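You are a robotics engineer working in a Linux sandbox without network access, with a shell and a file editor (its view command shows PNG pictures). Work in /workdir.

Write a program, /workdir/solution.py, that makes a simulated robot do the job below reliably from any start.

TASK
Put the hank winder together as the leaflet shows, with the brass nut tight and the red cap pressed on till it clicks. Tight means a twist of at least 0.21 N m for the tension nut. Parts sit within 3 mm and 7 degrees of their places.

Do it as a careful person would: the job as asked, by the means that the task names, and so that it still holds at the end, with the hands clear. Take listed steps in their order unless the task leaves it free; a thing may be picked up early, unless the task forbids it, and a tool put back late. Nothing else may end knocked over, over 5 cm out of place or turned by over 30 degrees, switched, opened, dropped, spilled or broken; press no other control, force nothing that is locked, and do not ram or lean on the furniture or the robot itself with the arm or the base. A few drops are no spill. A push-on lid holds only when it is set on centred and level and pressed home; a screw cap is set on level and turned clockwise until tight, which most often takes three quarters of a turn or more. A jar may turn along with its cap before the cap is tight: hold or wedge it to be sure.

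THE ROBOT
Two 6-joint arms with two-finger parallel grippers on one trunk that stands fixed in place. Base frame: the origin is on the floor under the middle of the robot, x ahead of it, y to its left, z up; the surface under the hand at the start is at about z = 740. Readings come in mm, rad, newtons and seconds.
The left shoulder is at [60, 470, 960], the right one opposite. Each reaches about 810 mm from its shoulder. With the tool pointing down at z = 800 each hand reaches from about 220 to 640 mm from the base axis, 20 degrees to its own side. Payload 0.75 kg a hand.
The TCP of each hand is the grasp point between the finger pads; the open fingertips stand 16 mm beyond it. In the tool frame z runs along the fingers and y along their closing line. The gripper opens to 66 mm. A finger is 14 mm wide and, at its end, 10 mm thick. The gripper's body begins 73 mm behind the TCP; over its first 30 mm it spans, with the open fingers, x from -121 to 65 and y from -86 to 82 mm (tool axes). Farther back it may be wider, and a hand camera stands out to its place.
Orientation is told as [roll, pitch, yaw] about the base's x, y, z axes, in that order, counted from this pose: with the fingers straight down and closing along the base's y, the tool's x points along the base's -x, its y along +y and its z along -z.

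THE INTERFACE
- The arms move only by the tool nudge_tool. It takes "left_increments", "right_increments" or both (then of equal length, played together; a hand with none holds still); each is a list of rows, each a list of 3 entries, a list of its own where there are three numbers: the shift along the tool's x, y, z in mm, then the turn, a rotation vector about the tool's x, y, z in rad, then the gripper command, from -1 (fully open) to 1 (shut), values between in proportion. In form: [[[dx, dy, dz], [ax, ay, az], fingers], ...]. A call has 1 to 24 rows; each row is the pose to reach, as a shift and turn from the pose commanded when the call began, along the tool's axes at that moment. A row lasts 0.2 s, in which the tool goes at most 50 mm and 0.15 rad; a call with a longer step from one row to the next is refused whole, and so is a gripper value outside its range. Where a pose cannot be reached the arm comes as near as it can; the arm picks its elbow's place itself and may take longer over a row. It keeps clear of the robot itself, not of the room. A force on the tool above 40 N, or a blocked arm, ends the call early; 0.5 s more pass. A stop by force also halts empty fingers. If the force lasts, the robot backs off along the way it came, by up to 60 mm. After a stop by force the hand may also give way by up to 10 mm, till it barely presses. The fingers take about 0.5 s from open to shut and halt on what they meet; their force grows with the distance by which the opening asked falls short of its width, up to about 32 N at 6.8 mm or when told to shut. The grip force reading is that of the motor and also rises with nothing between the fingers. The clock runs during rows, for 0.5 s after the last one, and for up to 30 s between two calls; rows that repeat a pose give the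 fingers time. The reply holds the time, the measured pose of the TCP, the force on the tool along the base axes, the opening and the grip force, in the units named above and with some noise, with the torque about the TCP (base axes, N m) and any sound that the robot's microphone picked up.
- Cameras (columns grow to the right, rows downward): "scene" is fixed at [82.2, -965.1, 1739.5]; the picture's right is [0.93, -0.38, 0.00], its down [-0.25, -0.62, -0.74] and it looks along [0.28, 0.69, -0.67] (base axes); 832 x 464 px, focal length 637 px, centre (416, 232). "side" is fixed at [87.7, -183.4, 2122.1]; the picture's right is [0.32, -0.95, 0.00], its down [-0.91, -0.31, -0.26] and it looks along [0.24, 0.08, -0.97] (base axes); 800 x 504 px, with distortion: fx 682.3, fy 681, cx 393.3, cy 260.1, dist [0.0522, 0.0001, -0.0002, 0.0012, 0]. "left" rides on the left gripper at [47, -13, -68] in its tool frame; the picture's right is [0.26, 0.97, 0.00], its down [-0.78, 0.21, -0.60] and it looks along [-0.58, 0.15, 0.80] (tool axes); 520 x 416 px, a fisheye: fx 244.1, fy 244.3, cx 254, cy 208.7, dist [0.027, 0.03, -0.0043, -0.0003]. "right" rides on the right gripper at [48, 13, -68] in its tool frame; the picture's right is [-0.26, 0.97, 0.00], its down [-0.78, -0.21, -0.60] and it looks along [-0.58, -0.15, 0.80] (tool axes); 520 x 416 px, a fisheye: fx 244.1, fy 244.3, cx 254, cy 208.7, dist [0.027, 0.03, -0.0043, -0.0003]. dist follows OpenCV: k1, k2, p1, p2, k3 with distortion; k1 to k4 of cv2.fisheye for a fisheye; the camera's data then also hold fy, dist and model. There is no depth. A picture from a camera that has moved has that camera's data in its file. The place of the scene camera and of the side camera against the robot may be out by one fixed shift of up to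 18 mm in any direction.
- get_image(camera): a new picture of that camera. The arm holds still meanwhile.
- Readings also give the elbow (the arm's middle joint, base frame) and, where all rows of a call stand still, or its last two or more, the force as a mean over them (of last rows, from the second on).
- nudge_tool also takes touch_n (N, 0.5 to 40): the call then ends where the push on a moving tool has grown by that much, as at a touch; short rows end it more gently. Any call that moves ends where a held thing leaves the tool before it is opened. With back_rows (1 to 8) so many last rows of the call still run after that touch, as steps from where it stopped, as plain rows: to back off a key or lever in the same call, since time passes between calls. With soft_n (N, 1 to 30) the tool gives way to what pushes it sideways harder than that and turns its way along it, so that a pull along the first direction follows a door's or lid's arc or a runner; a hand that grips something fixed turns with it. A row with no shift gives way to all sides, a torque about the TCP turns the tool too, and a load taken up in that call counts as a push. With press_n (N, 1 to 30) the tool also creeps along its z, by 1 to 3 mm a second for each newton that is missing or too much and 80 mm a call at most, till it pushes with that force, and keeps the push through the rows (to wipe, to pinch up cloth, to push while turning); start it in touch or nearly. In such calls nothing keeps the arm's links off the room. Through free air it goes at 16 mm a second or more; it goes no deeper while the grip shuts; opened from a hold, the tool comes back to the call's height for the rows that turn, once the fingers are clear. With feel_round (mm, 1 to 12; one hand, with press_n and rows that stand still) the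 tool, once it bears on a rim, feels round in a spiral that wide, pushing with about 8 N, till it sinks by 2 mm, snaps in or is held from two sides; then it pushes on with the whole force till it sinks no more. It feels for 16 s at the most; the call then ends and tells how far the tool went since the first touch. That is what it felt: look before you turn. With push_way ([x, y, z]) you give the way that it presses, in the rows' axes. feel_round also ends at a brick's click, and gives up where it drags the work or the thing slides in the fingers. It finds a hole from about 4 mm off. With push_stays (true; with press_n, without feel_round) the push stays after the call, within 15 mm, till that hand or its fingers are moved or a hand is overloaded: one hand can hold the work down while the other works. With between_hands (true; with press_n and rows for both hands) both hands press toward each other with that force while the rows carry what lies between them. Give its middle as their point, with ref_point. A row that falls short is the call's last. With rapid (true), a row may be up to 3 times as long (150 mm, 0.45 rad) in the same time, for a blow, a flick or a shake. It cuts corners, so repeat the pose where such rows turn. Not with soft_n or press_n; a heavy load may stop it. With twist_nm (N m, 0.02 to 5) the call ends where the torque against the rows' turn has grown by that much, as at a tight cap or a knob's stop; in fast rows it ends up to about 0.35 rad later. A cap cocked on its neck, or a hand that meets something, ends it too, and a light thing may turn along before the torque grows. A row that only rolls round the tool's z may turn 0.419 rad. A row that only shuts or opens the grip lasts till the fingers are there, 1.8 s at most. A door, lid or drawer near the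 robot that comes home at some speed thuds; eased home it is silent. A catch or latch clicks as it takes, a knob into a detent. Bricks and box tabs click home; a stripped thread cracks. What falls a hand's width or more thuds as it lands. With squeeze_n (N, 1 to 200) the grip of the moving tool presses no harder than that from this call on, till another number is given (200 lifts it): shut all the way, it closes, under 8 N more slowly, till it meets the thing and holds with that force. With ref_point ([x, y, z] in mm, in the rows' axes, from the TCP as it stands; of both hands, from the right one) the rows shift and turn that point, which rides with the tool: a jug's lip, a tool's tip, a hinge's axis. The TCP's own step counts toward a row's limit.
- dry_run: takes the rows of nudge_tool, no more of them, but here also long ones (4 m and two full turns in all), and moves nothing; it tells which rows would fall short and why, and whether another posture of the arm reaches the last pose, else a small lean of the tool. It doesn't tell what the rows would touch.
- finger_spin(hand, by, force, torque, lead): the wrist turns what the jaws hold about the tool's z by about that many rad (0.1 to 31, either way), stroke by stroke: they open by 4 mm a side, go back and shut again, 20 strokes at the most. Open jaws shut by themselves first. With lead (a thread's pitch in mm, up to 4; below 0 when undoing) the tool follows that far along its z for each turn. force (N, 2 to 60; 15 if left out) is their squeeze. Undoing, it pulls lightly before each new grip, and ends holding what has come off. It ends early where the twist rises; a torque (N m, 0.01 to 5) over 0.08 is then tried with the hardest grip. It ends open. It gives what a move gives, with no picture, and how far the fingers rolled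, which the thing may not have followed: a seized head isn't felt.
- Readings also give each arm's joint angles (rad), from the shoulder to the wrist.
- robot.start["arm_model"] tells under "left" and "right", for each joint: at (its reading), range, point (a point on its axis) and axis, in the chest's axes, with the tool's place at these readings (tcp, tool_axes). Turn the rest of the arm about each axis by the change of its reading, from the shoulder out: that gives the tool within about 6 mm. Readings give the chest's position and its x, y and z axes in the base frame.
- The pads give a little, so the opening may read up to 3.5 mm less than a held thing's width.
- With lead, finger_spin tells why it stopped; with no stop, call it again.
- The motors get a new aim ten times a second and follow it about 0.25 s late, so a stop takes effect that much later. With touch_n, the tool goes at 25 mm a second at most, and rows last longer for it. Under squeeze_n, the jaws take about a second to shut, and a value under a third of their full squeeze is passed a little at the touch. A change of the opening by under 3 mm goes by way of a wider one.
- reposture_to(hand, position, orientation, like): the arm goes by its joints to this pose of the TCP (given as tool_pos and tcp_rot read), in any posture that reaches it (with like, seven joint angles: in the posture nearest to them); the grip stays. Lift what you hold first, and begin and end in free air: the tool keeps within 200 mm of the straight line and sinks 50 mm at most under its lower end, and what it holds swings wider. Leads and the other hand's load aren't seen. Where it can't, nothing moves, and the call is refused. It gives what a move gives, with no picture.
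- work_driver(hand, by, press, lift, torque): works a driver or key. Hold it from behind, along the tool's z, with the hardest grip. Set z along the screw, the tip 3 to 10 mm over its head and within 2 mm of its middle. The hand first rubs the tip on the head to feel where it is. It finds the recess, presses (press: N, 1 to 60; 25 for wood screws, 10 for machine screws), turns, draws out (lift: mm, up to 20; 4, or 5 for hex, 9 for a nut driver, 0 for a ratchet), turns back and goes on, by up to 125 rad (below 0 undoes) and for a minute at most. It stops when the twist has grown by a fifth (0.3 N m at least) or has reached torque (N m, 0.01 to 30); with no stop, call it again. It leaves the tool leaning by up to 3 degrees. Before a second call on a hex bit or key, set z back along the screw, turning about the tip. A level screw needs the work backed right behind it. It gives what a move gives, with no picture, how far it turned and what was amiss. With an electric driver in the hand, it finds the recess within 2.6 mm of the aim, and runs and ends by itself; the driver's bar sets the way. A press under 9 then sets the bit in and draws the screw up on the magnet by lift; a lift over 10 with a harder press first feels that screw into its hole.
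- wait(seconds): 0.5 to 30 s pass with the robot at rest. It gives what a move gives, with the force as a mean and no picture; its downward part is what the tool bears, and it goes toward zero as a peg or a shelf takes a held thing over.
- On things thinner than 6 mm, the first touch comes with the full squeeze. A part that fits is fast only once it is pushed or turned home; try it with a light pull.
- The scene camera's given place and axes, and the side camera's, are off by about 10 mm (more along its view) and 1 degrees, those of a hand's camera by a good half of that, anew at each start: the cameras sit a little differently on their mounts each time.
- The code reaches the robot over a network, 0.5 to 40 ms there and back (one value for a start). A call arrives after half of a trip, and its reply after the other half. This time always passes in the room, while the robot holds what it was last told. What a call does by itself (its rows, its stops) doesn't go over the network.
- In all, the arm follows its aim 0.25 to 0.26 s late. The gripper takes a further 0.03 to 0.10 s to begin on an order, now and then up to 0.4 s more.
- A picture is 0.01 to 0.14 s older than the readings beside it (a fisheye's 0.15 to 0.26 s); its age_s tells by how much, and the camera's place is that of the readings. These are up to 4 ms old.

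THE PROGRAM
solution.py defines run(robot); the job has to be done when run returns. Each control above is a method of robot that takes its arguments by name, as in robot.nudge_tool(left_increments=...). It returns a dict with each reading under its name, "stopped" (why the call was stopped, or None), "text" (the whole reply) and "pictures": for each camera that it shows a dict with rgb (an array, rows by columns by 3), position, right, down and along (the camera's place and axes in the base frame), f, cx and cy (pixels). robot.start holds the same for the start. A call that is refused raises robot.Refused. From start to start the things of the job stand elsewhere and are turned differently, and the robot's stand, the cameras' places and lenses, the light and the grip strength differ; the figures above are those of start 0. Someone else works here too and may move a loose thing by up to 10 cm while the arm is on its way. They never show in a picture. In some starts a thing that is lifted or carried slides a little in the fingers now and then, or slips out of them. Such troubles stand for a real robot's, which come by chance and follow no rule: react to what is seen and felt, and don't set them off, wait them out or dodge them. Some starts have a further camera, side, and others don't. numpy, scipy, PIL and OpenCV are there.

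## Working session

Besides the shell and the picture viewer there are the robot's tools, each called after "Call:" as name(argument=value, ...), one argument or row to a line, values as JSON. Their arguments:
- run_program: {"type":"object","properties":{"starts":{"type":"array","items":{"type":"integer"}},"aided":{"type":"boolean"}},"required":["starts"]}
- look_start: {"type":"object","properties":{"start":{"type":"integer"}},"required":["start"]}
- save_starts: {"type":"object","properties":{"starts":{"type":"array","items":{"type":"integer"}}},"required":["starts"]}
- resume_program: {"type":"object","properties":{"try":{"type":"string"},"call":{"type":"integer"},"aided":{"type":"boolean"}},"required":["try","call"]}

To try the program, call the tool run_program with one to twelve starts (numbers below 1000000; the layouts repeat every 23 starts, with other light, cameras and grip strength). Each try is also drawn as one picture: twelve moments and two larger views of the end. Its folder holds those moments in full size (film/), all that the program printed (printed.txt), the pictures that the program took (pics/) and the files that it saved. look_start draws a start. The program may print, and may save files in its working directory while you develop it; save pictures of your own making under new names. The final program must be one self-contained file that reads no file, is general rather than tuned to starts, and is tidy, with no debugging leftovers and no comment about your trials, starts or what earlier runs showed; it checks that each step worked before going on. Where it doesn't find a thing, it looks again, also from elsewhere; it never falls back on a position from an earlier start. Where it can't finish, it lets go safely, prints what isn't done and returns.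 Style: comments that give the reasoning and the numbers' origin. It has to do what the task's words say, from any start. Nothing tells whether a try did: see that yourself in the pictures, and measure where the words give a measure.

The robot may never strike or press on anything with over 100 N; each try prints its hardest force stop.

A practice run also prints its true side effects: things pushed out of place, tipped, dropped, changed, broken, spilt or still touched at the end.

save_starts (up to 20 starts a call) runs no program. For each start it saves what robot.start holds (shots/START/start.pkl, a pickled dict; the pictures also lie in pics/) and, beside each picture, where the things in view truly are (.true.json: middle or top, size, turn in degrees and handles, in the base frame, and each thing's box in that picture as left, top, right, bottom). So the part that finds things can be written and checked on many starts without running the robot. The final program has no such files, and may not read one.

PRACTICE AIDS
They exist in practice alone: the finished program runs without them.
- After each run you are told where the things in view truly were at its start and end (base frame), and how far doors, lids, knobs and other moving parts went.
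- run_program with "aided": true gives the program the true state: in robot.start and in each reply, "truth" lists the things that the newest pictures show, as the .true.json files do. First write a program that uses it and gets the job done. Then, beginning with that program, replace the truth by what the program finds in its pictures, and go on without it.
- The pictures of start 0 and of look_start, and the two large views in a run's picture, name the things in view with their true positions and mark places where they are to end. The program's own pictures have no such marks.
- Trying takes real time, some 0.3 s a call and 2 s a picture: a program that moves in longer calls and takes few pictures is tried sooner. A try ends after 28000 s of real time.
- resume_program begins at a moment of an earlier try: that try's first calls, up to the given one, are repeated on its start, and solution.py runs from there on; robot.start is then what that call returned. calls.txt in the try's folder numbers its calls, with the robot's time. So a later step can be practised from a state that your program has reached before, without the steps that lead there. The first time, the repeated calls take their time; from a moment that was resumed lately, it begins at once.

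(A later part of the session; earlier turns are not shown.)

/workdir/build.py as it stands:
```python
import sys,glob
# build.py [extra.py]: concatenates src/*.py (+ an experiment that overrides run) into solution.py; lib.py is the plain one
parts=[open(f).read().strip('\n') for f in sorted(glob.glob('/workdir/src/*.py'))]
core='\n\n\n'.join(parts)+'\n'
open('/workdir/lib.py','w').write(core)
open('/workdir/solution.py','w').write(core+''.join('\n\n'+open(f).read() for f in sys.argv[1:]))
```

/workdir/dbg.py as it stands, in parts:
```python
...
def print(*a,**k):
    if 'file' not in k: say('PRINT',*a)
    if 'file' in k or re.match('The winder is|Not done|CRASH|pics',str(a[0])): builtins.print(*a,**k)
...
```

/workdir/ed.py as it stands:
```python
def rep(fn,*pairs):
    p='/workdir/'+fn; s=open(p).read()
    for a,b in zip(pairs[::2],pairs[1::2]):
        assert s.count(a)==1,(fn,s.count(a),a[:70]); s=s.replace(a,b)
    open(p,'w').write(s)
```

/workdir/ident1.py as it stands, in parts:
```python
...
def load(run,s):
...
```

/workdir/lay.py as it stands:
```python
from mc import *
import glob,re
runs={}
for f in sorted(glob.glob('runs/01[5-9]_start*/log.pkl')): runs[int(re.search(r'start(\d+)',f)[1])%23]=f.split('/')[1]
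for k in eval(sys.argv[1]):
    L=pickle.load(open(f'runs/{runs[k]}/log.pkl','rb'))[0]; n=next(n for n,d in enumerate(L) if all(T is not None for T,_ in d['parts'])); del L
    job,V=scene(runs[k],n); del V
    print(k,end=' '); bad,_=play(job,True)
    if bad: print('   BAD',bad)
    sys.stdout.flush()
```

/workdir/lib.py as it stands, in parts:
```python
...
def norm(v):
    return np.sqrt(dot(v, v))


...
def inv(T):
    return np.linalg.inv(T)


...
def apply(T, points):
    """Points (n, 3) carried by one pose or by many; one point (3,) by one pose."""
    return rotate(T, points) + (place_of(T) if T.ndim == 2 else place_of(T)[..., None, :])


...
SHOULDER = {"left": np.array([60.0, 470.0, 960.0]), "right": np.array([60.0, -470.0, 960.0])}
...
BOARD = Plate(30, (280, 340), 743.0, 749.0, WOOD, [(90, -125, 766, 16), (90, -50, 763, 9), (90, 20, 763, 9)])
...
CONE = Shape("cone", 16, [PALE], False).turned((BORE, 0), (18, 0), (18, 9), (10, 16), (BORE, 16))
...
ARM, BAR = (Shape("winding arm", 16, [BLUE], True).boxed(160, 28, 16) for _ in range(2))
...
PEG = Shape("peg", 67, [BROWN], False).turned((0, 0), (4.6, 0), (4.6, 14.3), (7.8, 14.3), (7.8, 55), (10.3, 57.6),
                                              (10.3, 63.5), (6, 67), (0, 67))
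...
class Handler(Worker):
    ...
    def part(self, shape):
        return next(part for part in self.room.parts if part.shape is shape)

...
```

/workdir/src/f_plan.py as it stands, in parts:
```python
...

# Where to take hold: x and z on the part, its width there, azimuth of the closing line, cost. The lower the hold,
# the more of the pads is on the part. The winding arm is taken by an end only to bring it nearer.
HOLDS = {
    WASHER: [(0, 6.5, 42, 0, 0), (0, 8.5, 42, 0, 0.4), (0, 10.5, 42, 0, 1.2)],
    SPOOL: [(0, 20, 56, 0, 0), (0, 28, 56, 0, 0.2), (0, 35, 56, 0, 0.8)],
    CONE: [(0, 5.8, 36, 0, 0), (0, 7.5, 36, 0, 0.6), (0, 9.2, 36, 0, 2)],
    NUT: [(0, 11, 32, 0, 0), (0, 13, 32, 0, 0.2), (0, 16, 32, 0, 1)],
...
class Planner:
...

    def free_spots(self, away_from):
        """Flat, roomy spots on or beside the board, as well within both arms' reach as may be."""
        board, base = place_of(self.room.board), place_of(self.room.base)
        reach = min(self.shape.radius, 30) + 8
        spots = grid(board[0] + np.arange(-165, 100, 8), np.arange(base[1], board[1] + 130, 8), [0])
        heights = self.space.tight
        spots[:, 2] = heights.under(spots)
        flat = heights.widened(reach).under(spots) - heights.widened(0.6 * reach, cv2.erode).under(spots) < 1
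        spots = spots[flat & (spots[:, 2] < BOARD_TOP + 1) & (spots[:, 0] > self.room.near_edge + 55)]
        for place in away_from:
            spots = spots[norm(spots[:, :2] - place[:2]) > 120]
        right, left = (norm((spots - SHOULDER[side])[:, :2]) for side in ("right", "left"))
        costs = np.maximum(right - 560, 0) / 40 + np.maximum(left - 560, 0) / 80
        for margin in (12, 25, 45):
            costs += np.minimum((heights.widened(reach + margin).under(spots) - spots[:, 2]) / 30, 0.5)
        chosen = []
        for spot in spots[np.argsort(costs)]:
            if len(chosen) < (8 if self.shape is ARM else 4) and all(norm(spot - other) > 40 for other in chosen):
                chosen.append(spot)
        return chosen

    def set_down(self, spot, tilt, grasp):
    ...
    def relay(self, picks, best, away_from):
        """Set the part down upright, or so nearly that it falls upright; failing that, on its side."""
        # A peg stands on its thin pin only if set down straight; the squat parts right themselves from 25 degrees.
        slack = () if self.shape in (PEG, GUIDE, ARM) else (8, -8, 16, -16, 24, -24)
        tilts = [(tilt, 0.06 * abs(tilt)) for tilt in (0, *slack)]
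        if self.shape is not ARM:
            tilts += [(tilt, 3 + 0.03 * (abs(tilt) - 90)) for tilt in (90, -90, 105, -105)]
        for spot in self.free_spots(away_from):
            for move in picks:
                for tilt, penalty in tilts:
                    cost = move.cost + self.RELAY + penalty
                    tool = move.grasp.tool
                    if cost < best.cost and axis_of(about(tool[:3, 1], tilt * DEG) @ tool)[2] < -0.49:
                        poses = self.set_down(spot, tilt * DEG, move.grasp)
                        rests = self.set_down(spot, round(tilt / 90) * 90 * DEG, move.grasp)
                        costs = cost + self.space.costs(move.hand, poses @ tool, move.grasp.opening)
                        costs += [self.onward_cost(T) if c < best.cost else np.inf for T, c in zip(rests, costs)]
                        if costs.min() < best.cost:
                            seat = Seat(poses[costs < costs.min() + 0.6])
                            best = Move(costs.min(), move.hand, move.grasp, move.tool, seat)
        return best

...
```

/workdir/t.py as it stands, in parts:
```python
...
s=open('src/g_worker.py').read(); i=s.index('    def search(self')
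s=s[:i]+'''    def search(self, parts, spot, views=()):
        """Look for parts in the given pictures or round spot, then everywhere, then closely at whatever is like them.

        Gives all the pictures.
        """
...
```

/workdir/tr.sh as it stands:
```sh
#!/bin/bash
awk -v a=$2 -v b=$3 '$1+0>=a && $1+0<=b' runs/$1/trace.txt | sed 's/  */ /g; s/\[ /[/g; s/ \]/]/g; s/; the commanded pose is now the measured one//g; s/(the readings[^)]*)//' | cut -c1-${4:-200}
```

```bash
cd /workdir && awk '$1>=660 && $1<=860' runs/026_start113/say.txt | grep -v ' arm \|enter\|insert' | cut -c1-170; ./tr.sh 026_start113 843 858 170; python - <<'E'
import pickle,numpy as np,cv2
L=pickle.load(open('runs/026_start113/log.pkl','rb'))[0]
ims=[cv2.imdecode(L[i]['png'],1)[...,::-1] for i in (33,34,79,103,104,105)]
cv2.imwrite('v/a.png',np.vstack([np.hstack(ims[:3]),np.hstack(ims[3:])]))
E
```

```text
666 1170 search 78 ['peg [ 368.  -109.   749.6] tilt 87']
666 1170 PRINT The peg: not where it was: peg.
670 1178 plates [ 471.5   92.7   -0.   460.7 -265.6   -0. ]
674 1188 MOVE 79 peg [ 368.  -109.1  749.7] tilt 86 r lean 85 z 50 cost 27.1 relay tilt 90
680 1196  miss [-0.5  0.4  2.4]
682 1198 ! r  4 : the held thing left the tool
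682 1198 PRINT The peg: it is not between the fingers.
687 1209 plates [ 471.2   92.5   -0.   460.5 -265.9   -0. ]
694 1220 search 83 ['peg [ 375.3 -130.2  773.4] tilt 164']
718 1285 search 89 ['peg [ 375.2 -120.   749.5] tilt 91']
723 1300 MOVE 89 peg [ 377.  -113.5  749.3] tilt 87 l lean -105 z 23 cost 24.8 relay tilt 90
728 1308  miss [ 0.8 -1.4  2.8]
730 1312 took w 14.2
734 1320  inhand 90 [ 2.3 -0.5  4.9] tilt 1.1 
741 1328   lower set_down 2.5 from [ 0.8 -0.5 11.2] to [-0.2 -1.3  1.2] F 6
752 1350 MOVE 92 peg [378.3  -3.6 758.7] tilt 86 r lean 45 z 23 cost 4.7 relay tilt 0
759 1359  miss [ 0.6 -0.7 -2.1]
761 1362 took w 14.5
765 1374  inhand 93 [-1.2  0.1  1.4] tilt -0.7 
773 1382   lower set_down 2.5 from [ 1.8  0.7 12.9] to [0.5 1.5 1.4] F 7
782 1396 MOVE 95 peg [339.2 -31.8 782.6] tilt 0 r lean -0 z 23 cost 0.0 final
791 1409  miss [-1.2 -2.5 -2.5]
793 1412 took w 19.6
797 1420  inhand 96 [-3.2  0.3 -2.2] tilt -0.9 
813 1435  inhand 97 [-0.1 -0.3 -0.4] tilt 0.1 err [-1.1 -0.6 -0.5]
813 1435  held 97 [-1.1 -0.6 -0.5] 
818 1443 SEEN peg 98 
828 1462 search 102 ['peg [ 396.1 -137.6  749.9] tilt 84']
828 1462 PRINT The peg: not where it was: peg.
832 1470 plates [ 471.4   92.7   -0.   460.6 -265.4   -0. ]
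836 1480 MOVE 103 peg [ 396.2 -137.7  750.2] tilt 85 r lean 80 z 50 cost 22.0 relay tilt 90
841 1487  miss [0.5 1.5 0.6]
843 1491 took w 14.5
847 1500  inhand 104 [1.8 0.4 3.1] tilt -2.1 
853 1507   lower set_down 2.5 from [-1.2 -0.5 10.5] to [1.7 1.9 3.1] F 7
855 1510 ! r heard: thud, thud, thud
843 1491.4 r 12 [390.4 -149.2 796.5] F [3.5 3.5 -9.8] w 14.5 q [0.88 0.49 1.89 -0.51 0.53 -0.17] 
844 1496.8 r 24 [327.8 -2.2 864.8] F [-8.9 -18.1 -0.9] w 14.4 q [1.06 0.63 1.3 -0.02 1.04 0.04] 
845 1498.8 r 7 [327.1 3. 795.] F [2.3 3.1 4.8] w 14.4 q [1.06 0.74 1.35 -0.02 0.87 0.04] 
846 1499.8 r 0 {'seconds': 0.5} [326.8 2.9 794.6] F [2.1 1.9 5.1] w 14.4 q [1.06 0.74 1.35 -0.02 0.87 0.04] 
848 1502.2 r 6 [327.1 1. 782.1] F [-11.4 -17.6 3.9] w 14.4 q [1.06 0.78 1.31 -0.01 0.9 0.02] 
849 1503.1 r 2 [328.5 0.9 780.6] F [-9.8 -15.3 4.] w 14.4 q [1.06 0.79 1.31 -0.01 0.9 0.02] 
850 1504.1 r 2 [328.9 2. 779.9] F [-5. -7.7 4.6] w 14.4 q [1.06 0.79 1.31 -0.01 0.89 0.02] 
851 1505.0 r 2 [329.1 1.9 777.8] F [-5.6 -7.4 5.5] w 14.4 q [1.06 0.79 1.31 -0.01 0.89 0.02] 
852 1505.9 r 2 [329.5 2.7 776.4] F [0.3 -2.3 5.9] w 14.4 q [1.06 0.8 1.31 -0.02 0.88 0.02] 
853 1506.8 r 2 [329.8 3.3 774.7] F [-0.8 -0.9 6.9] w 14.4 q [1.06 0.8 1.31 -0.02 0.88 0.02] 
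854 1508.0 r 3 [329.4 2.5 774.5] F [-5.8 -12. 3.4] w 34.1 q [1.06 0.8 1.31 -0.02 0.88 0.02] 
855 1509.9 r 7 [329.1 2.2 809.9] F [-1.5 -0.3 -8.4] w 34.1 q [1.06 0.74 1.29 -0.01 0.96 0.02] heard: thud, thud, thud
856 1511.2 r 3 [329.6 3.3 812.8] F [9.5 15. -5.9] w 65.8 q [1.06 0.73 1.29 -0.01 0.96 0.03] 
857 1512.3 r 0 {'seconds': 0.5} [329.6 3.4 813.1] F [7.6 13.7 -6.3] w 65.8 q [1.06 0.73 1.29 -0.01 0.96 0.03] 
```

View /workdir/v/a.png

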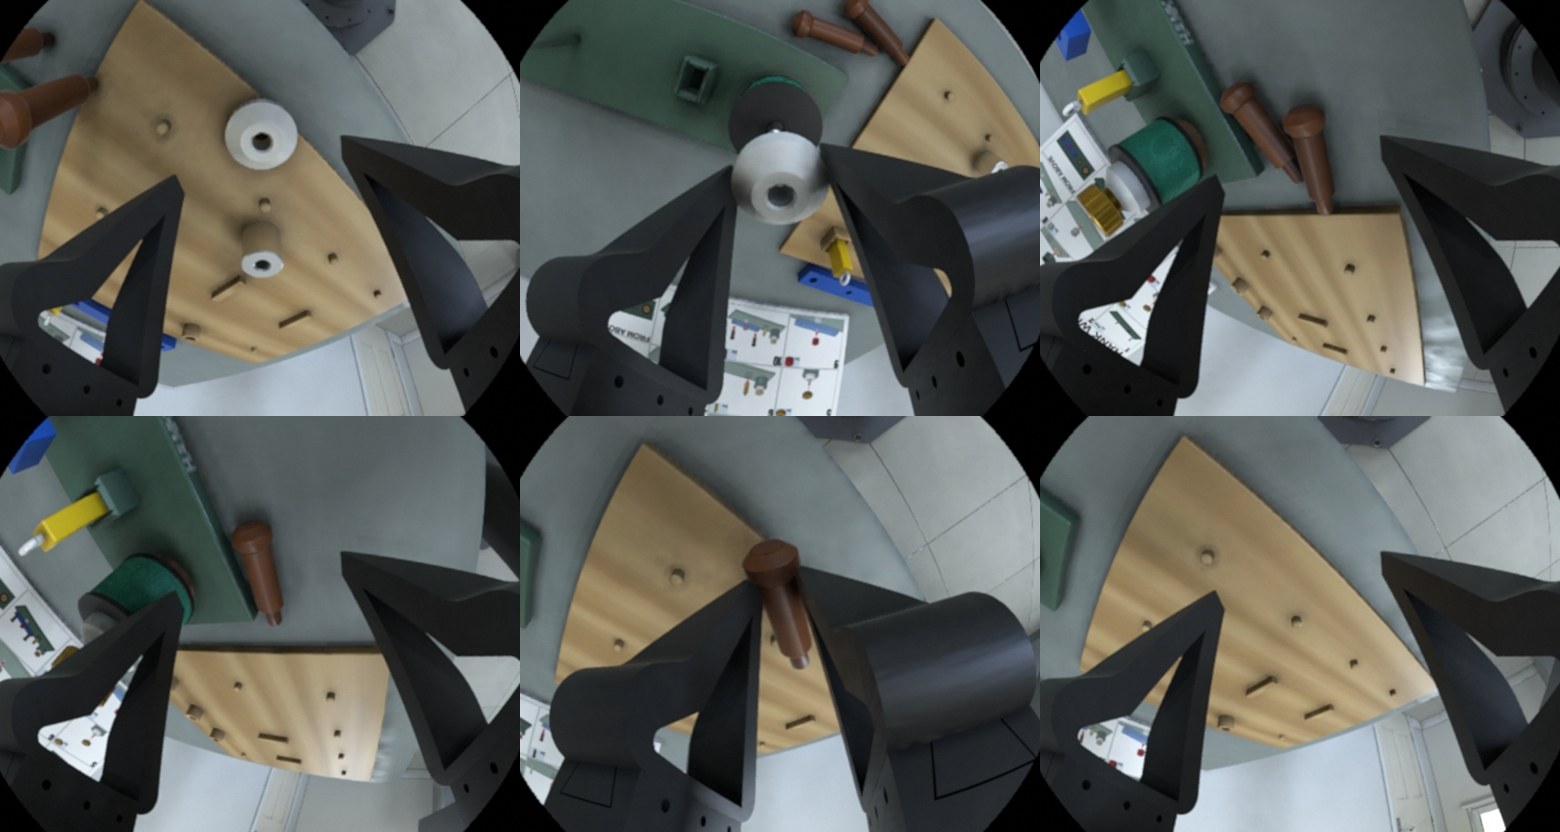

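```bash
cd /workdir && cat > t53.py <<'E'
import pickle,glob,sys,re,numpy as np
for f in sorted(sum([glob.glob(f'runs/{r}_start*/log.pkl') for r in sys.argv[1:]],[])):
    L=pickle.load(open(f,'rb'))[0]; say=[l.split(None,2) for l in open(f.replace('log.pkl','say.txt')) if l[0].isdigit()]
    last=None; lp=None
    for i,d in enumerate(L):
        t=[np.array(x['centre']) for x in d['truth'] or [] if 'winder parts' in x['name']]
        ev=''
        if t:
            if last is not None and np.abs(t[0]-last[0]).sum()>=2: ev+=' board %s'%(t[0]-last[0])[:2]; a=last[1]
            last=(t[0],d['call'])
        p=[x['tilt']>45 for x in d['truth'] or [] if 'peg' in x['name']]
        if len(p)==2:
            if lp is not None and sum(p)>lp[0] and not (d['load'] and d['load'][0]=='peg'): ev+=' TOPPLE'; a=lp[1]
            lp=(sum(p),d['call'])
        if ev: print(f[5:-8],i,ev,'|',' ; '.join(re.sub(r'\s+',' ',s[2].strip())[:70] for s in say if a<=int(s[0])<=d['call'] and re.match('MOVE|miss|lower set|DRAG',s[2]))[:210])
E
python t53.py 024 025 026
```

```text
024_start57 109  TOPPLE | lower set_down 2.5 from [-1.2 -1. 13.6] to [ 0.5 -1.1 3.8] F 8
024_start61 35  board [2. 1.] | MOVE 34 cone [348.3 196.6 757.5] tilt 0 l lean -0 z 6 cost 2.0 relay t ; miss [-0.7 1.3 -0.6]
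024_start61 38  board [ 3. -1.] | MOVE 37 cone [364.6 -1.9 757.4] tilt 0 r lean -0 z 6 cost 0.0 final ; miss [ 0. -0.9 -0.9]
024_start62 47  board [-1. -1.] | MOVE 46 line guide [615.9 -87.3 775. ] tilt 0 r lean -35 z 30 cost 3.3 ; miss [-0.7 0.4 0.8]
024_start63 70  board [ 1. -1.] | MOVE 69 line guide [510.6 22.8 775. ] tilt 0 l lean -30 z 30 cost 2.7  ; miss [ 1.9 -1. 1.5]
024_start64 54  TOPPLE | MOVE 53 bush [500. 32.7 763.1] tilt 0 l lean -15 z 13 cost 2.2 relay t ; miss [-2.6 1.3 -5. ]
024_start64 70  board [1. 1.] | MOVE 69 red cap [599.9 148.5 758.8] tilt 0 l lean -15 z 8 cost 2.2 rel ; miss [-0. 0.6 -1.6]
024_start64 91  TOPPLE | lower set_down 2.5 from [-0.4 -0.4 11.5] to [ 0.7 -0.4 2.5] F 8
024_start65 31  board [-1. -1.] | MOVE 30 cone [378.7 88.3 757.3] tilt 0 l lean -0 z 6 cost 2.0 relay ti ; miss [ 0.2 -0.6 0.5]
024_start65 47  board [-3.  4.] | MOVE 46 line guide [499.8 35.8 775.1] tilt 0 l lean -20 z 30 cost 2.3  ; miss [ 0.1 -1.2 -1.3]
025_start67 51  board [-2.  0.] | MOVE 50 line guide [560.3 -31.2 775. ] tilt 0 r lean -40 z 30 cost 3.5 ; miss [-1.9 -0.9 -2.6]
025_start70 47  board [-1. -2.] | MOVE 46 line guide [559.9 -31.8 775. ] tilt 0 r lean 40 z 30 cost 3.4  ; miss [-2.1 -1.9 -4.4]
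025_start72 51  board [-1.  1.] | MOVE 50 line guide [578.2 23. 775. ] tilt 0 l lean 45 z 30 cost 3.8 re ; miss [-1. 1.5 -1.6]
025_start86 47  board [-1.  1.] | MOVE 46 line guide [510.7 22.8 775. ] tilt 0 l lean -30 z 30 cost 2.8  ; miss [-0.5 -0.3 -0. ]
025_start87 44  board [-1. -2.] | MOVE 43 line guide [559.4 -27.5 775. ] tilt 0 r lean 35 z 30 cost 3.1  ; miss [-0.8 -0.9 -4.4]
026_start100 60  board [1. 2.] | MOVE 56 winding arm [424.9 81.8 762.3] tilt 28 r lean -20 z 11 cost 3. ; miss [-0.1 0.8 2.5]
026_start101 47  board [ 1. -2.] | MOVE 46 line guide [557.9 65. 775.1] tilt 0 l lean -30 z 30 cost 2.7 r ; miss [ 1.1 -1.1 1.3]
026_start101 66  board [2. 0.] | MOVE 65 winding arm [429.9 179.8 762.3] tilt 21 l lean -5 z 7 cost 3.3 ; miss [-2.1 1.6 -0.8]
026_start104 44  board [-1. -1.] | MOVE 43 line guide [589.1 -27.1 775. ] tilt 0 r lean 40 z 38 cost 4.0  ; miss [0.7 0.4 1. ]
026_start107 31  board [3. 3.] | MOVE 30 cone [347.7 196.7 757.5] tilt 0 l lean -0 z 6 cost 2.0 relay t ; miss [-0.8 0.3 -1. ]
026_start108 51  board [-2. -1.] | MOVE 50 line guide [616.4 -88.1 775. ] tilt 0 r lean -35 z 30 cost 3.1 ; miss [-1.9 -1.3 -3.2]
026_start112 38  board [-4.  3.] | MOVE 37 cone [547.4 18.2 757.5] tilt 0 l lean 40 z 9 cost 7.3 relay ti ; miss [-0.5 -0.3 -0.6]
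026_start112 41  board [ 1. -1.] | MOVE 40 cone [421.1 -43.2 757.2] tilt 0 r lean -0 z 6 cost 0.0 final ; miss [ 0.6 -2.4 -0.7]
026_start113 34  board [-1.  1.] TOPPLE | MOVE 33 cone [344.1 16.6 757.3] tilt 0 r lean -0 z 6 cost 0.0 final ; miss [ 0. -0.6 -1.4]
026_start113 72  board [ 0. -2.] | MOVE 68 winding arm [401.2 16.6 757. ] tilt 0 r lean -10 z 7 cost 0.5  ; miss [ 0.1 -0.2 -0.7] ; MOVE 72 red cap [ 308.2 -158.2 749.8] tilt 0 r lean -0 z 8 cost 0.0 fi
```

```bash
cd /workdir && ./tr.sh 026_start101 361 366 170; ./tr.sh 026_start112 227 232 170; awk '$1>=190 && $1<=300' runs/026_start112/say.txt | grep -E 'MOVE|!|PRINT|miss|inhand' | cut -c1-150; awk '$1>=345 && $1<=370' runs/026_start101/say.txt | cut -c1-150
```

```text
361 638.6 r 14 [458.6 -48. 830.3] F [14.5 14.1 2.9] w 46.3 q [0.81 0.98 0.75 0.01 1.4 -2.69] 
362 639.6 r 2 [459.9 -46.9 830.4] F [3.8 3.1 0.] w 46.3 q [0.81 0.98 0.75 0.01 1.39 -2.68] 
363 641.7 r 3 {'squeeze_n': 9} [460.5 -45.8 832.4] F [-1.1 -0.9 2.] w 31.8 q [0.81 0.98 0.74 0.01 1.4 -2.68] 
364 644.8 r 16 {'twist_nm': 0.15} [458.9 -47.6 833.3] F [11.6 13.9 2.4] w 30.5 q [0.81 0.98 0.75 0.01 1.41 -0.88] stopped in row 7 (right hand): the force on the tool pas
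365 646.1 r 3 [459.3 -48.1 833.2] F [3.6 3.6 0.1] w 46.4 q [0.81 0.98 0.75 0.01 1.41 -0.89] 
366 647.8 r 5 [457.7 -49. 828.8] F [8.2 9.4 0.5] w 46.4 q [0.81 0.98 0.76 0.01 1.4 -2.7] 
227 413.9 r 23 [539.4 17.6 819.7] F [-16.5 -20.3 5.4] w 66.1 q [0.86 1.1 0.65 -0.27 0.92 0.59] 
228 414.9 r 0 {'seconds': 0.5} [539.5 17.7 819.7] F [-15.3 -19.3 3.9] w 66.1 q [0.86 1.1 0.65 -0.27 0.92 0.59] 
230 418.1 r 24 [538.4 10.9 859.9] F [-23.9 -27. -0.2] w 66.1 q [0.85 1. 0.71 -0.26 0.94 0.59] stopped in row 7 (right hand): the force on the tool passed its limit at 40 
231 423.5 r 24 [311.3 -417.4 1006.2] F [10.2 3.3 0.5] w 66.1 q [0.22 -0.36 2.12 -0.01 1.32 0.18] 
232 425.0 r 5 [277.6 -466.9 1028.1] F [4. 1.9 -8.5] w 66.1 q [-0.01 -0.46 2.12 0.02 1.49 -0.01] 
192 366  miss [-0.7 -0.5 -1.4]
197 374  inhand 30 [-0.8  0.6 -1.2] tilt -1.6 
221 401  inhand 31 [-0.7 -0.2 -0.3] tilt -0.4 err [ 0.6 -0.2  0.7]
230 418 ! r  7 : the force on the tool passed its limit at 40 N 
236 432 MOVE 34 peg [465.3  77.5 783.8] tilt 1 l lean -30 z 23 cost 2.7 relay tilt 0
245 447  miss [-1.4  0.5 -1.5]
251 460  inhand 35 [-2.4 -0.  -0.7] tilt 0.1 
266 484 MOVE 37 cone [547.4  18.2 757.5] tilt 0 l lean 40 z 9 cost 7.3 relay tilt 0
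271 490  miss [-0.5 -0.3 -0.6]
279 514  inhand 38 [-0.3 -0.6  1. ] tilt -1.4 
295 541 MOVE 40 cone [421.1 -43.2 757.2] tilt 0 r lean -0 z 6 cost 0.0 final
300 547  miss [ 0.6 -2.4 -0.7]
364 645 ! r  7 : the force on the tool passed its limit at 40 N 
```

```bash
cd /workdir && python - <<'E'
from ed import rep
rep('src/f_plan.py',
'''    CONE: [(0, 5.8, 36, 0, 0), (0, 7.5, 36, 0, 0.6), (0, 9.2, 36, 0, 2)],''',
'''    CONE: [(0, 6.8, 36, 0, 0), (0, 8, 36, 0, 0.6), (0, 9.2, 36, 0, 2)],''',
'''# Where to take hold: x and z on the part, its width there, azimuth of the closing line, cost. The lower the hold,
# the more of the pads is on the part. The winding arm is taken by an end only to bring it nearer.
''','''# Where to take hold: x and z on the part, its width there, azimuth of the closing line, cost. The lower the hold,
# the more of the pads is on the part; but the fingertips, 4.5 mm lower still, are to stay 2 mm clear of the board,
# or they jerk it as they shut. The winding arm is taken by an end only to bring it nearer.
''',
'''    def free_spots(self, away_from):
        """Flat, roomy spots on or beside the board, as well within both arms' reach as may be."""
''','''    def free_spots(self, away_from, lying):
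        """Flat, roomy spots on or beside the board, as well within both arms' reach as may be; each with a cost.

        A part on its side may roll, and so may a peg once it topples. If it drops off the board's edge it gathers
        speed enough to leave the table, so it is kept well away from both edges.
        """
''',
'''        right, left = (norm((spots - SHOULDER[side])[:, :2]) for side in ("right", "left"))
        costs = np.maximum(right - 560, 0) / 40 + np.maximum(left - 560, 0) / 80
''','''        on_board = (BOARD.half - abs(apply(inv(self.room.board), spots)[:, :2])).min(1)
        leeway = np.minimum(np.where(on_board > 0, on_board, np.inf), spots[:, 0] - self.room.near_edge - 50)
        leeway -= self.shape.height / 2
        risks = (lying or self.shape is PEG) * np.maximum(20 - leeway, 0) / 20 + np.where(lying & (leeway < 5), 4, 0)
        right, left = (norm((spots - SHOULDER[side])[:, :2]) for side in ("right", "left"))
        costs = risks + np.maximum(right - 560, 0) / 40 + np.maximum(left - 560, 0) / 80
''',
'''        for spot in spots[np.argsort(costs)]:
            if len(chosen) < (8 if self.shape is ARM else 4) and all(norm(spot - other) > 40 for other in chosen):
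                chosen.append(spot)
        return chosen
''','''        for k in np.argsort(costs):
            if len(chosen) < (8 if self.shape is ARM else 4) and all(norm(spots[k] - spots[j]) > 40 for j in chosen):
                chosen.append(k)
        return zip(spots[chosen], risks[chosen])
''',
'''        tilts = [(tilt, 0.06 * abs(tilt)) for tilt in (0, *slack)]
        if self.shape is not ARM:
            tilts += [(tilt, 3 + 0.03 * (abs(tilt) - 90)) for tilt in (90, -90, 105, -105)]
        for spot in self.free_spots(away_from):
            for move in picks:
                for tilt, penalty in tilts:
                    cost = move.cost + self.RELAY + penalty
''','''        upright = [(tilt, 0.06 * abs(tilt)) for tilt in (0, *slack)]
        lying = [(tilt, 3 + 0.03 * (abs(tilt) - 90)) for tilt in (90, -90, 105, -105)]
        places = [(spot, risk, upright) for spot, risk in self.free_spots(away_from, False)]
        if self.shape is not ARM:
            places += [(spot, risk, lying) for spot, risk in self.free_spots(away_from, True)]
        for spot, risk, tilts in places:
            for move in picks:
                for tilt, penalty in tilts:
                    cost = move.cost + self.RELAY + risk + penalty
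''')
E
python build.py; cat > cmp.py <<'E'
import sys
a,b=[(open(f'/tmp/lay_a{k}.txt').read()+open(f'/tmp/lay_b{k}.txt').read()).split('\n') for k in sys.argv[1:3]]
print([l for l in b if 'BAD' in l or 'Error' in l])
a,b=[[l for l in x if 'BAD' not in l] for x in (a,b)]
for x,y in zip(a,b):
    for u,v in zip(x.split(' | '),y.split(' | ')):
        if u!=v: print(x.split()[0],u,' => ',v)
E
(python lay.py "range(0,12)" > /tmp/lay_a3.txt 2>&1 & python lay.py "range(12,23)" > /tmp/lay_b3.txt 2>&1; wait); python cmp.py 2 3
```

```text
[]
0 peg:l0(2.0)>348,2/0 r0(0.0)  =>  peg:l-5(2.0)>388,-13/0 r0(0.0)
1 cone:l-20(3.3)>344,14/8 r0(0.0)  =>  cone:l-20(2.9)>416,-41/0 r0(0.0)
1 peg:l0(2.0)>352,6/0 r0(0.0)  =>  peg:l-5(2.1)>384,-1/0 r0(0.0)
2 cone:r30(4.8)>343,-124/0 r0(0.0)  =>  cone:r25(3.9)>359,-52/0 r0(0.0)
2 peg:l-20(2.3)>359,-44/0 r0(0.0)  =>  peg:l-20(2.6)>407,19/0 r-10(0.4)
2 peg:l0(2.0)>359,3/0 r0(0.0)  =>  peg:l0(2.4)>407,19/0 r-10(0.4)
3 peg:r-35(3.3)>395,-15/0 r0(0.0)  =>  peg:r-35(3.3)>395,-47/0 r0(0.0)
4 cone:l-15(2.8)>346,15/0 r0(0.0)  =>  cone:l-10(2.5)>346,15/0 r0(0.0)
4 peg:l-30(2.6)>410,-40/0 r0(0.0)  =>  peg:l-30(2.7)>386,0/0 r0(0.0)
5 d cap:r-125(13.8)>351,65/90 l45(4.6)>351,9/8 r0(0.0)  =>  d cap:r-125(13.8)>439,-70/90 l45(4.9)>351,9/8 r0(0.0)
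6 cone:l0(2.5)>389,-14/8 r0(0.0)  =>  cone:l-5(2.2)>389,-14/0 r0(0.0)
6 peg:l-15(2.2)>389,-46/0 r0(0.0)  =>  peg:l-10(2.5)>429,1/0 r-10(0.4)
6 peg:l-15(2.2)>389,-46/0 r0(0.0)  =>  peg:l-10(2.5)>429,1/0 r-10(0.4)
7 cone:l-45(5.5)>414,-44/8 r0(0.0)  =>  cone:l-45(4.9)>414,-44/8 r0(0.0)
7 peg:l0(2.0)>342,-4/0 r0(0.0)  =>  peg:l0(2.1)>382,3/0 r-5(0.1)
8 peg:l0(2.0)>338,-2/0 r0(0.0)  =>  peg:l-5(2.0)>378,-10/0 r0(0.0)
9 cone:l-30(5.7)>343,-88/0 r-5(0.7)  =>  cone:l-25(4.3)>343,39/0 r-5(0.1)
9 peg:l-5(2.0)>343,-32/0 r0(0.0)  =>  peg:l-5(2.1)>383,-8/0 r0(0.0)
9 peg:l-20(2.3)>343,-32/0 r0(0.0)  =>  peg:l-20(2.3)>383,-56/0 r0(0.0)
10 cone:[peg]l-5(2.0)>295,31/0 l-15(3.2)>423,-32/0 r0(0.0)  =>  cone:[peg]l-5(2.8)>327,47/0 l-20(2.9)>423,-32/0 r0(0.0)
10 nut:r0(0.0)  =>  nut:r-5(0.3)
10 bush:r-15(1.1)  =>  bush:r-20(1.8)
10 d cap:l-5(2.0)>383,-24/0 r0(0.0)  =>  d cap:l-10(2.1)>383,-24/0 r0(0.0)
10 peg:r0(0.0)  =>  peg:r-5(0.1)
11 cone:r-15(1.9)  =>  cone:r-15(2.0)
11 peg:l-20(2.3)>339,-57/0 r0(0.0)  =>  peg:l-20(2.3)>427,-57/0 r0(0.0)
12 cone:r10(1.5)  =>  cone:r10(0.9)
12 peg:l0(2.0)>368,1/0 r0(0.0)  =>  peg:l-5(2.4)>416,9/0 r-10(0.4)
13 cone:r-15(1.9)  =>  cone:r-15(2.0)
13 peg:l-30(3.7)>410,-36/0 r0(0.0)  =>  peg:l-30(3.8)>386,-4/0 r0(0.0)
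13 peg:l-25(2.4)>410,-36/0 r0(0.0)  =>  peg:l-25(2.5)>386,-4/0 r0(0.0)
14 cone:l-15(4.1)>343,-69/0 r-5(0.7)  =>  cone:l-20(3.2)>343,-69/0 r-5(0.1)
14 d cap:l-150(12.3)>343,34/105 l55(6.1)>343,34/16 r-5(0.1)  =>  d cap:l-150(12.9)>351,42/105 l-65(6.7)>351,-69/24 r0(0.0)
14 peg:l-15(2.2)>343,-29/0 r0(0.0)  =>  peg:l-15(2.6)>375,-61/0 r0(0.0)
14 peg:l0(2.0)>375,2/0 r0(0.0)  =>  peg:l-5(2.5)>375,-13/0 r0(0.0)
15 cone:l0(2.0)>293,35/0 r0(0.0)  =>  cone:l0(2.0)>365,-4/0 r0(0.0)
16 cone:l-15(2.9)>419,-40/0 r0(0.0)  =>  cone:l0(2.5)>403,15/0 r10(0.5)
16 peg:l-10(2.1)>363,-48/0 r0(0.0)  =>  peg:l-10(2.7)>363,-48/0 r0(0.0)
17 cone:l-5(2.6)>359,-4/0 r0(0.0)  =>  cone:l-5(2.0)>359,-4/0 r0(0.0)
17 peg:l0(2.0)>351,-4/0 r0(0.0)  =>  peg:l-5(2.1)>335,-44/0 r0(0.0)
17 peg:l0(2.0)>351,-4/0 r0(0.0)  =>  peg:l-5(2.1)>335,-44/0 r0(0.0)
18 peg:l-15(2.2)>342,-61/0 r0(0.0)  =>  peg:l-15(2.2)>382,2/0 r0(0.0)
18 peg:l-5(2.0)>342,10/0 r0(0.0)  =>  peg:l-5(2.0)>382,2/0 r0(0.0)
19 peg:l5(2.0)>312,-8/0 r0(0.0)  =>  peg:l-10(2.3)>384,-40/0 r0(0.1)
19 peg:l-10(2.1)>352,0/0 r0(0.0)  =>  peg:l-10(2.1)>384,-40/0 r0(0.1)
20 peg:l-20(2.4)>348,4/0 r0(0.0)  =>  peg:l-20(2.4)>388,-3/0 r0(0.0)
20 peg:l0(2.0)>348,4/0 r0(0.0)  =>  peg:l-5(2.1)>388,-3/0 r0(0.0)
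21 cone:l0(2.3)>346,15/0 r0(0.0)  =>  cone:l-5(2.2)>346,15/0 r0(0.0)
22 peg:l-125(18.5)>355,40/90 l-50(4.4)>347,0/0 r0(0.0)  =>  peg:l-125(18.5)>411,-39/90 r-45(4.9)>411,-39/0 r0(0.0)
22 peg:r-45(4.8)>347,0/0 r0(0.0)  =>  peg:r-45(4.9)>411,-39/0 r0(0.0)
```

```bash
cd /workdir && (timeout 550 python mc.py "range(0,30)" > /tmp/mc_a.txt 2>&1 & timeout 550 python mc.py "range(30,60)" > /tmp/mc_b.txt 2>&1; wait); cut -c1-220 /tmp/mc_a.txt /tmp/mc_b.txt; cp -r src bak/src_027; python build.py dbg.py
```

```text
12 7 d cap: board[159, 73, 751] leaf -70 reach 864/648 tilt 90 yaw 76 r[0, 0, 0, 0, 0] l[334, 325, 0, 0, 0] picks 0
18 7 d cap: board[79, -200, 751] leaf -189 reach 641/778 tilt 90 yaw 94 r[390, 366, 0, 0, 0] l[0, 0, 0, 0, 0] picks 0
20
   2 cone: board[33, -192, 748] leaf -167 reach 631/754 tilt 0 yaw 0 r[617, 608, 0, 0, 0] l[0, 0, 0, 0, 0] picks 0
   4 guide: board[90, -125, 775] leaf -113 reach 717/746 tilt 0 yaw 0 r[0, 0, 0, 0, 0] l[0, 0, 0, 0, 0] picks 0
24 9 peg: board[156, 133, 750] leaf -86 reach 896/621 tilt 84 yaw 82 r[0, 0, 0, 0, 0] l[638, 602, 0, 0, 0] picks 0
4 of 30 relays 7.4 cpu 324.566361967
31 5 bush: board[121, -125, 762] leaf -67 reach 660/764 tilt 90 yaw 89 r[674, 639, 0, 0, 0] l[0, 0, 0, 0, 0] picks 0
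43 9 peg: board[126, -149, 759] leaf -92 reach 743/688 tilt 84 yaw -127 r[36, 34, 0, 0, 0] l[265, 247, 0, 0, 0] picks 0
2 of 30 relays 7.066666666666666 cpu 319.128182609
```

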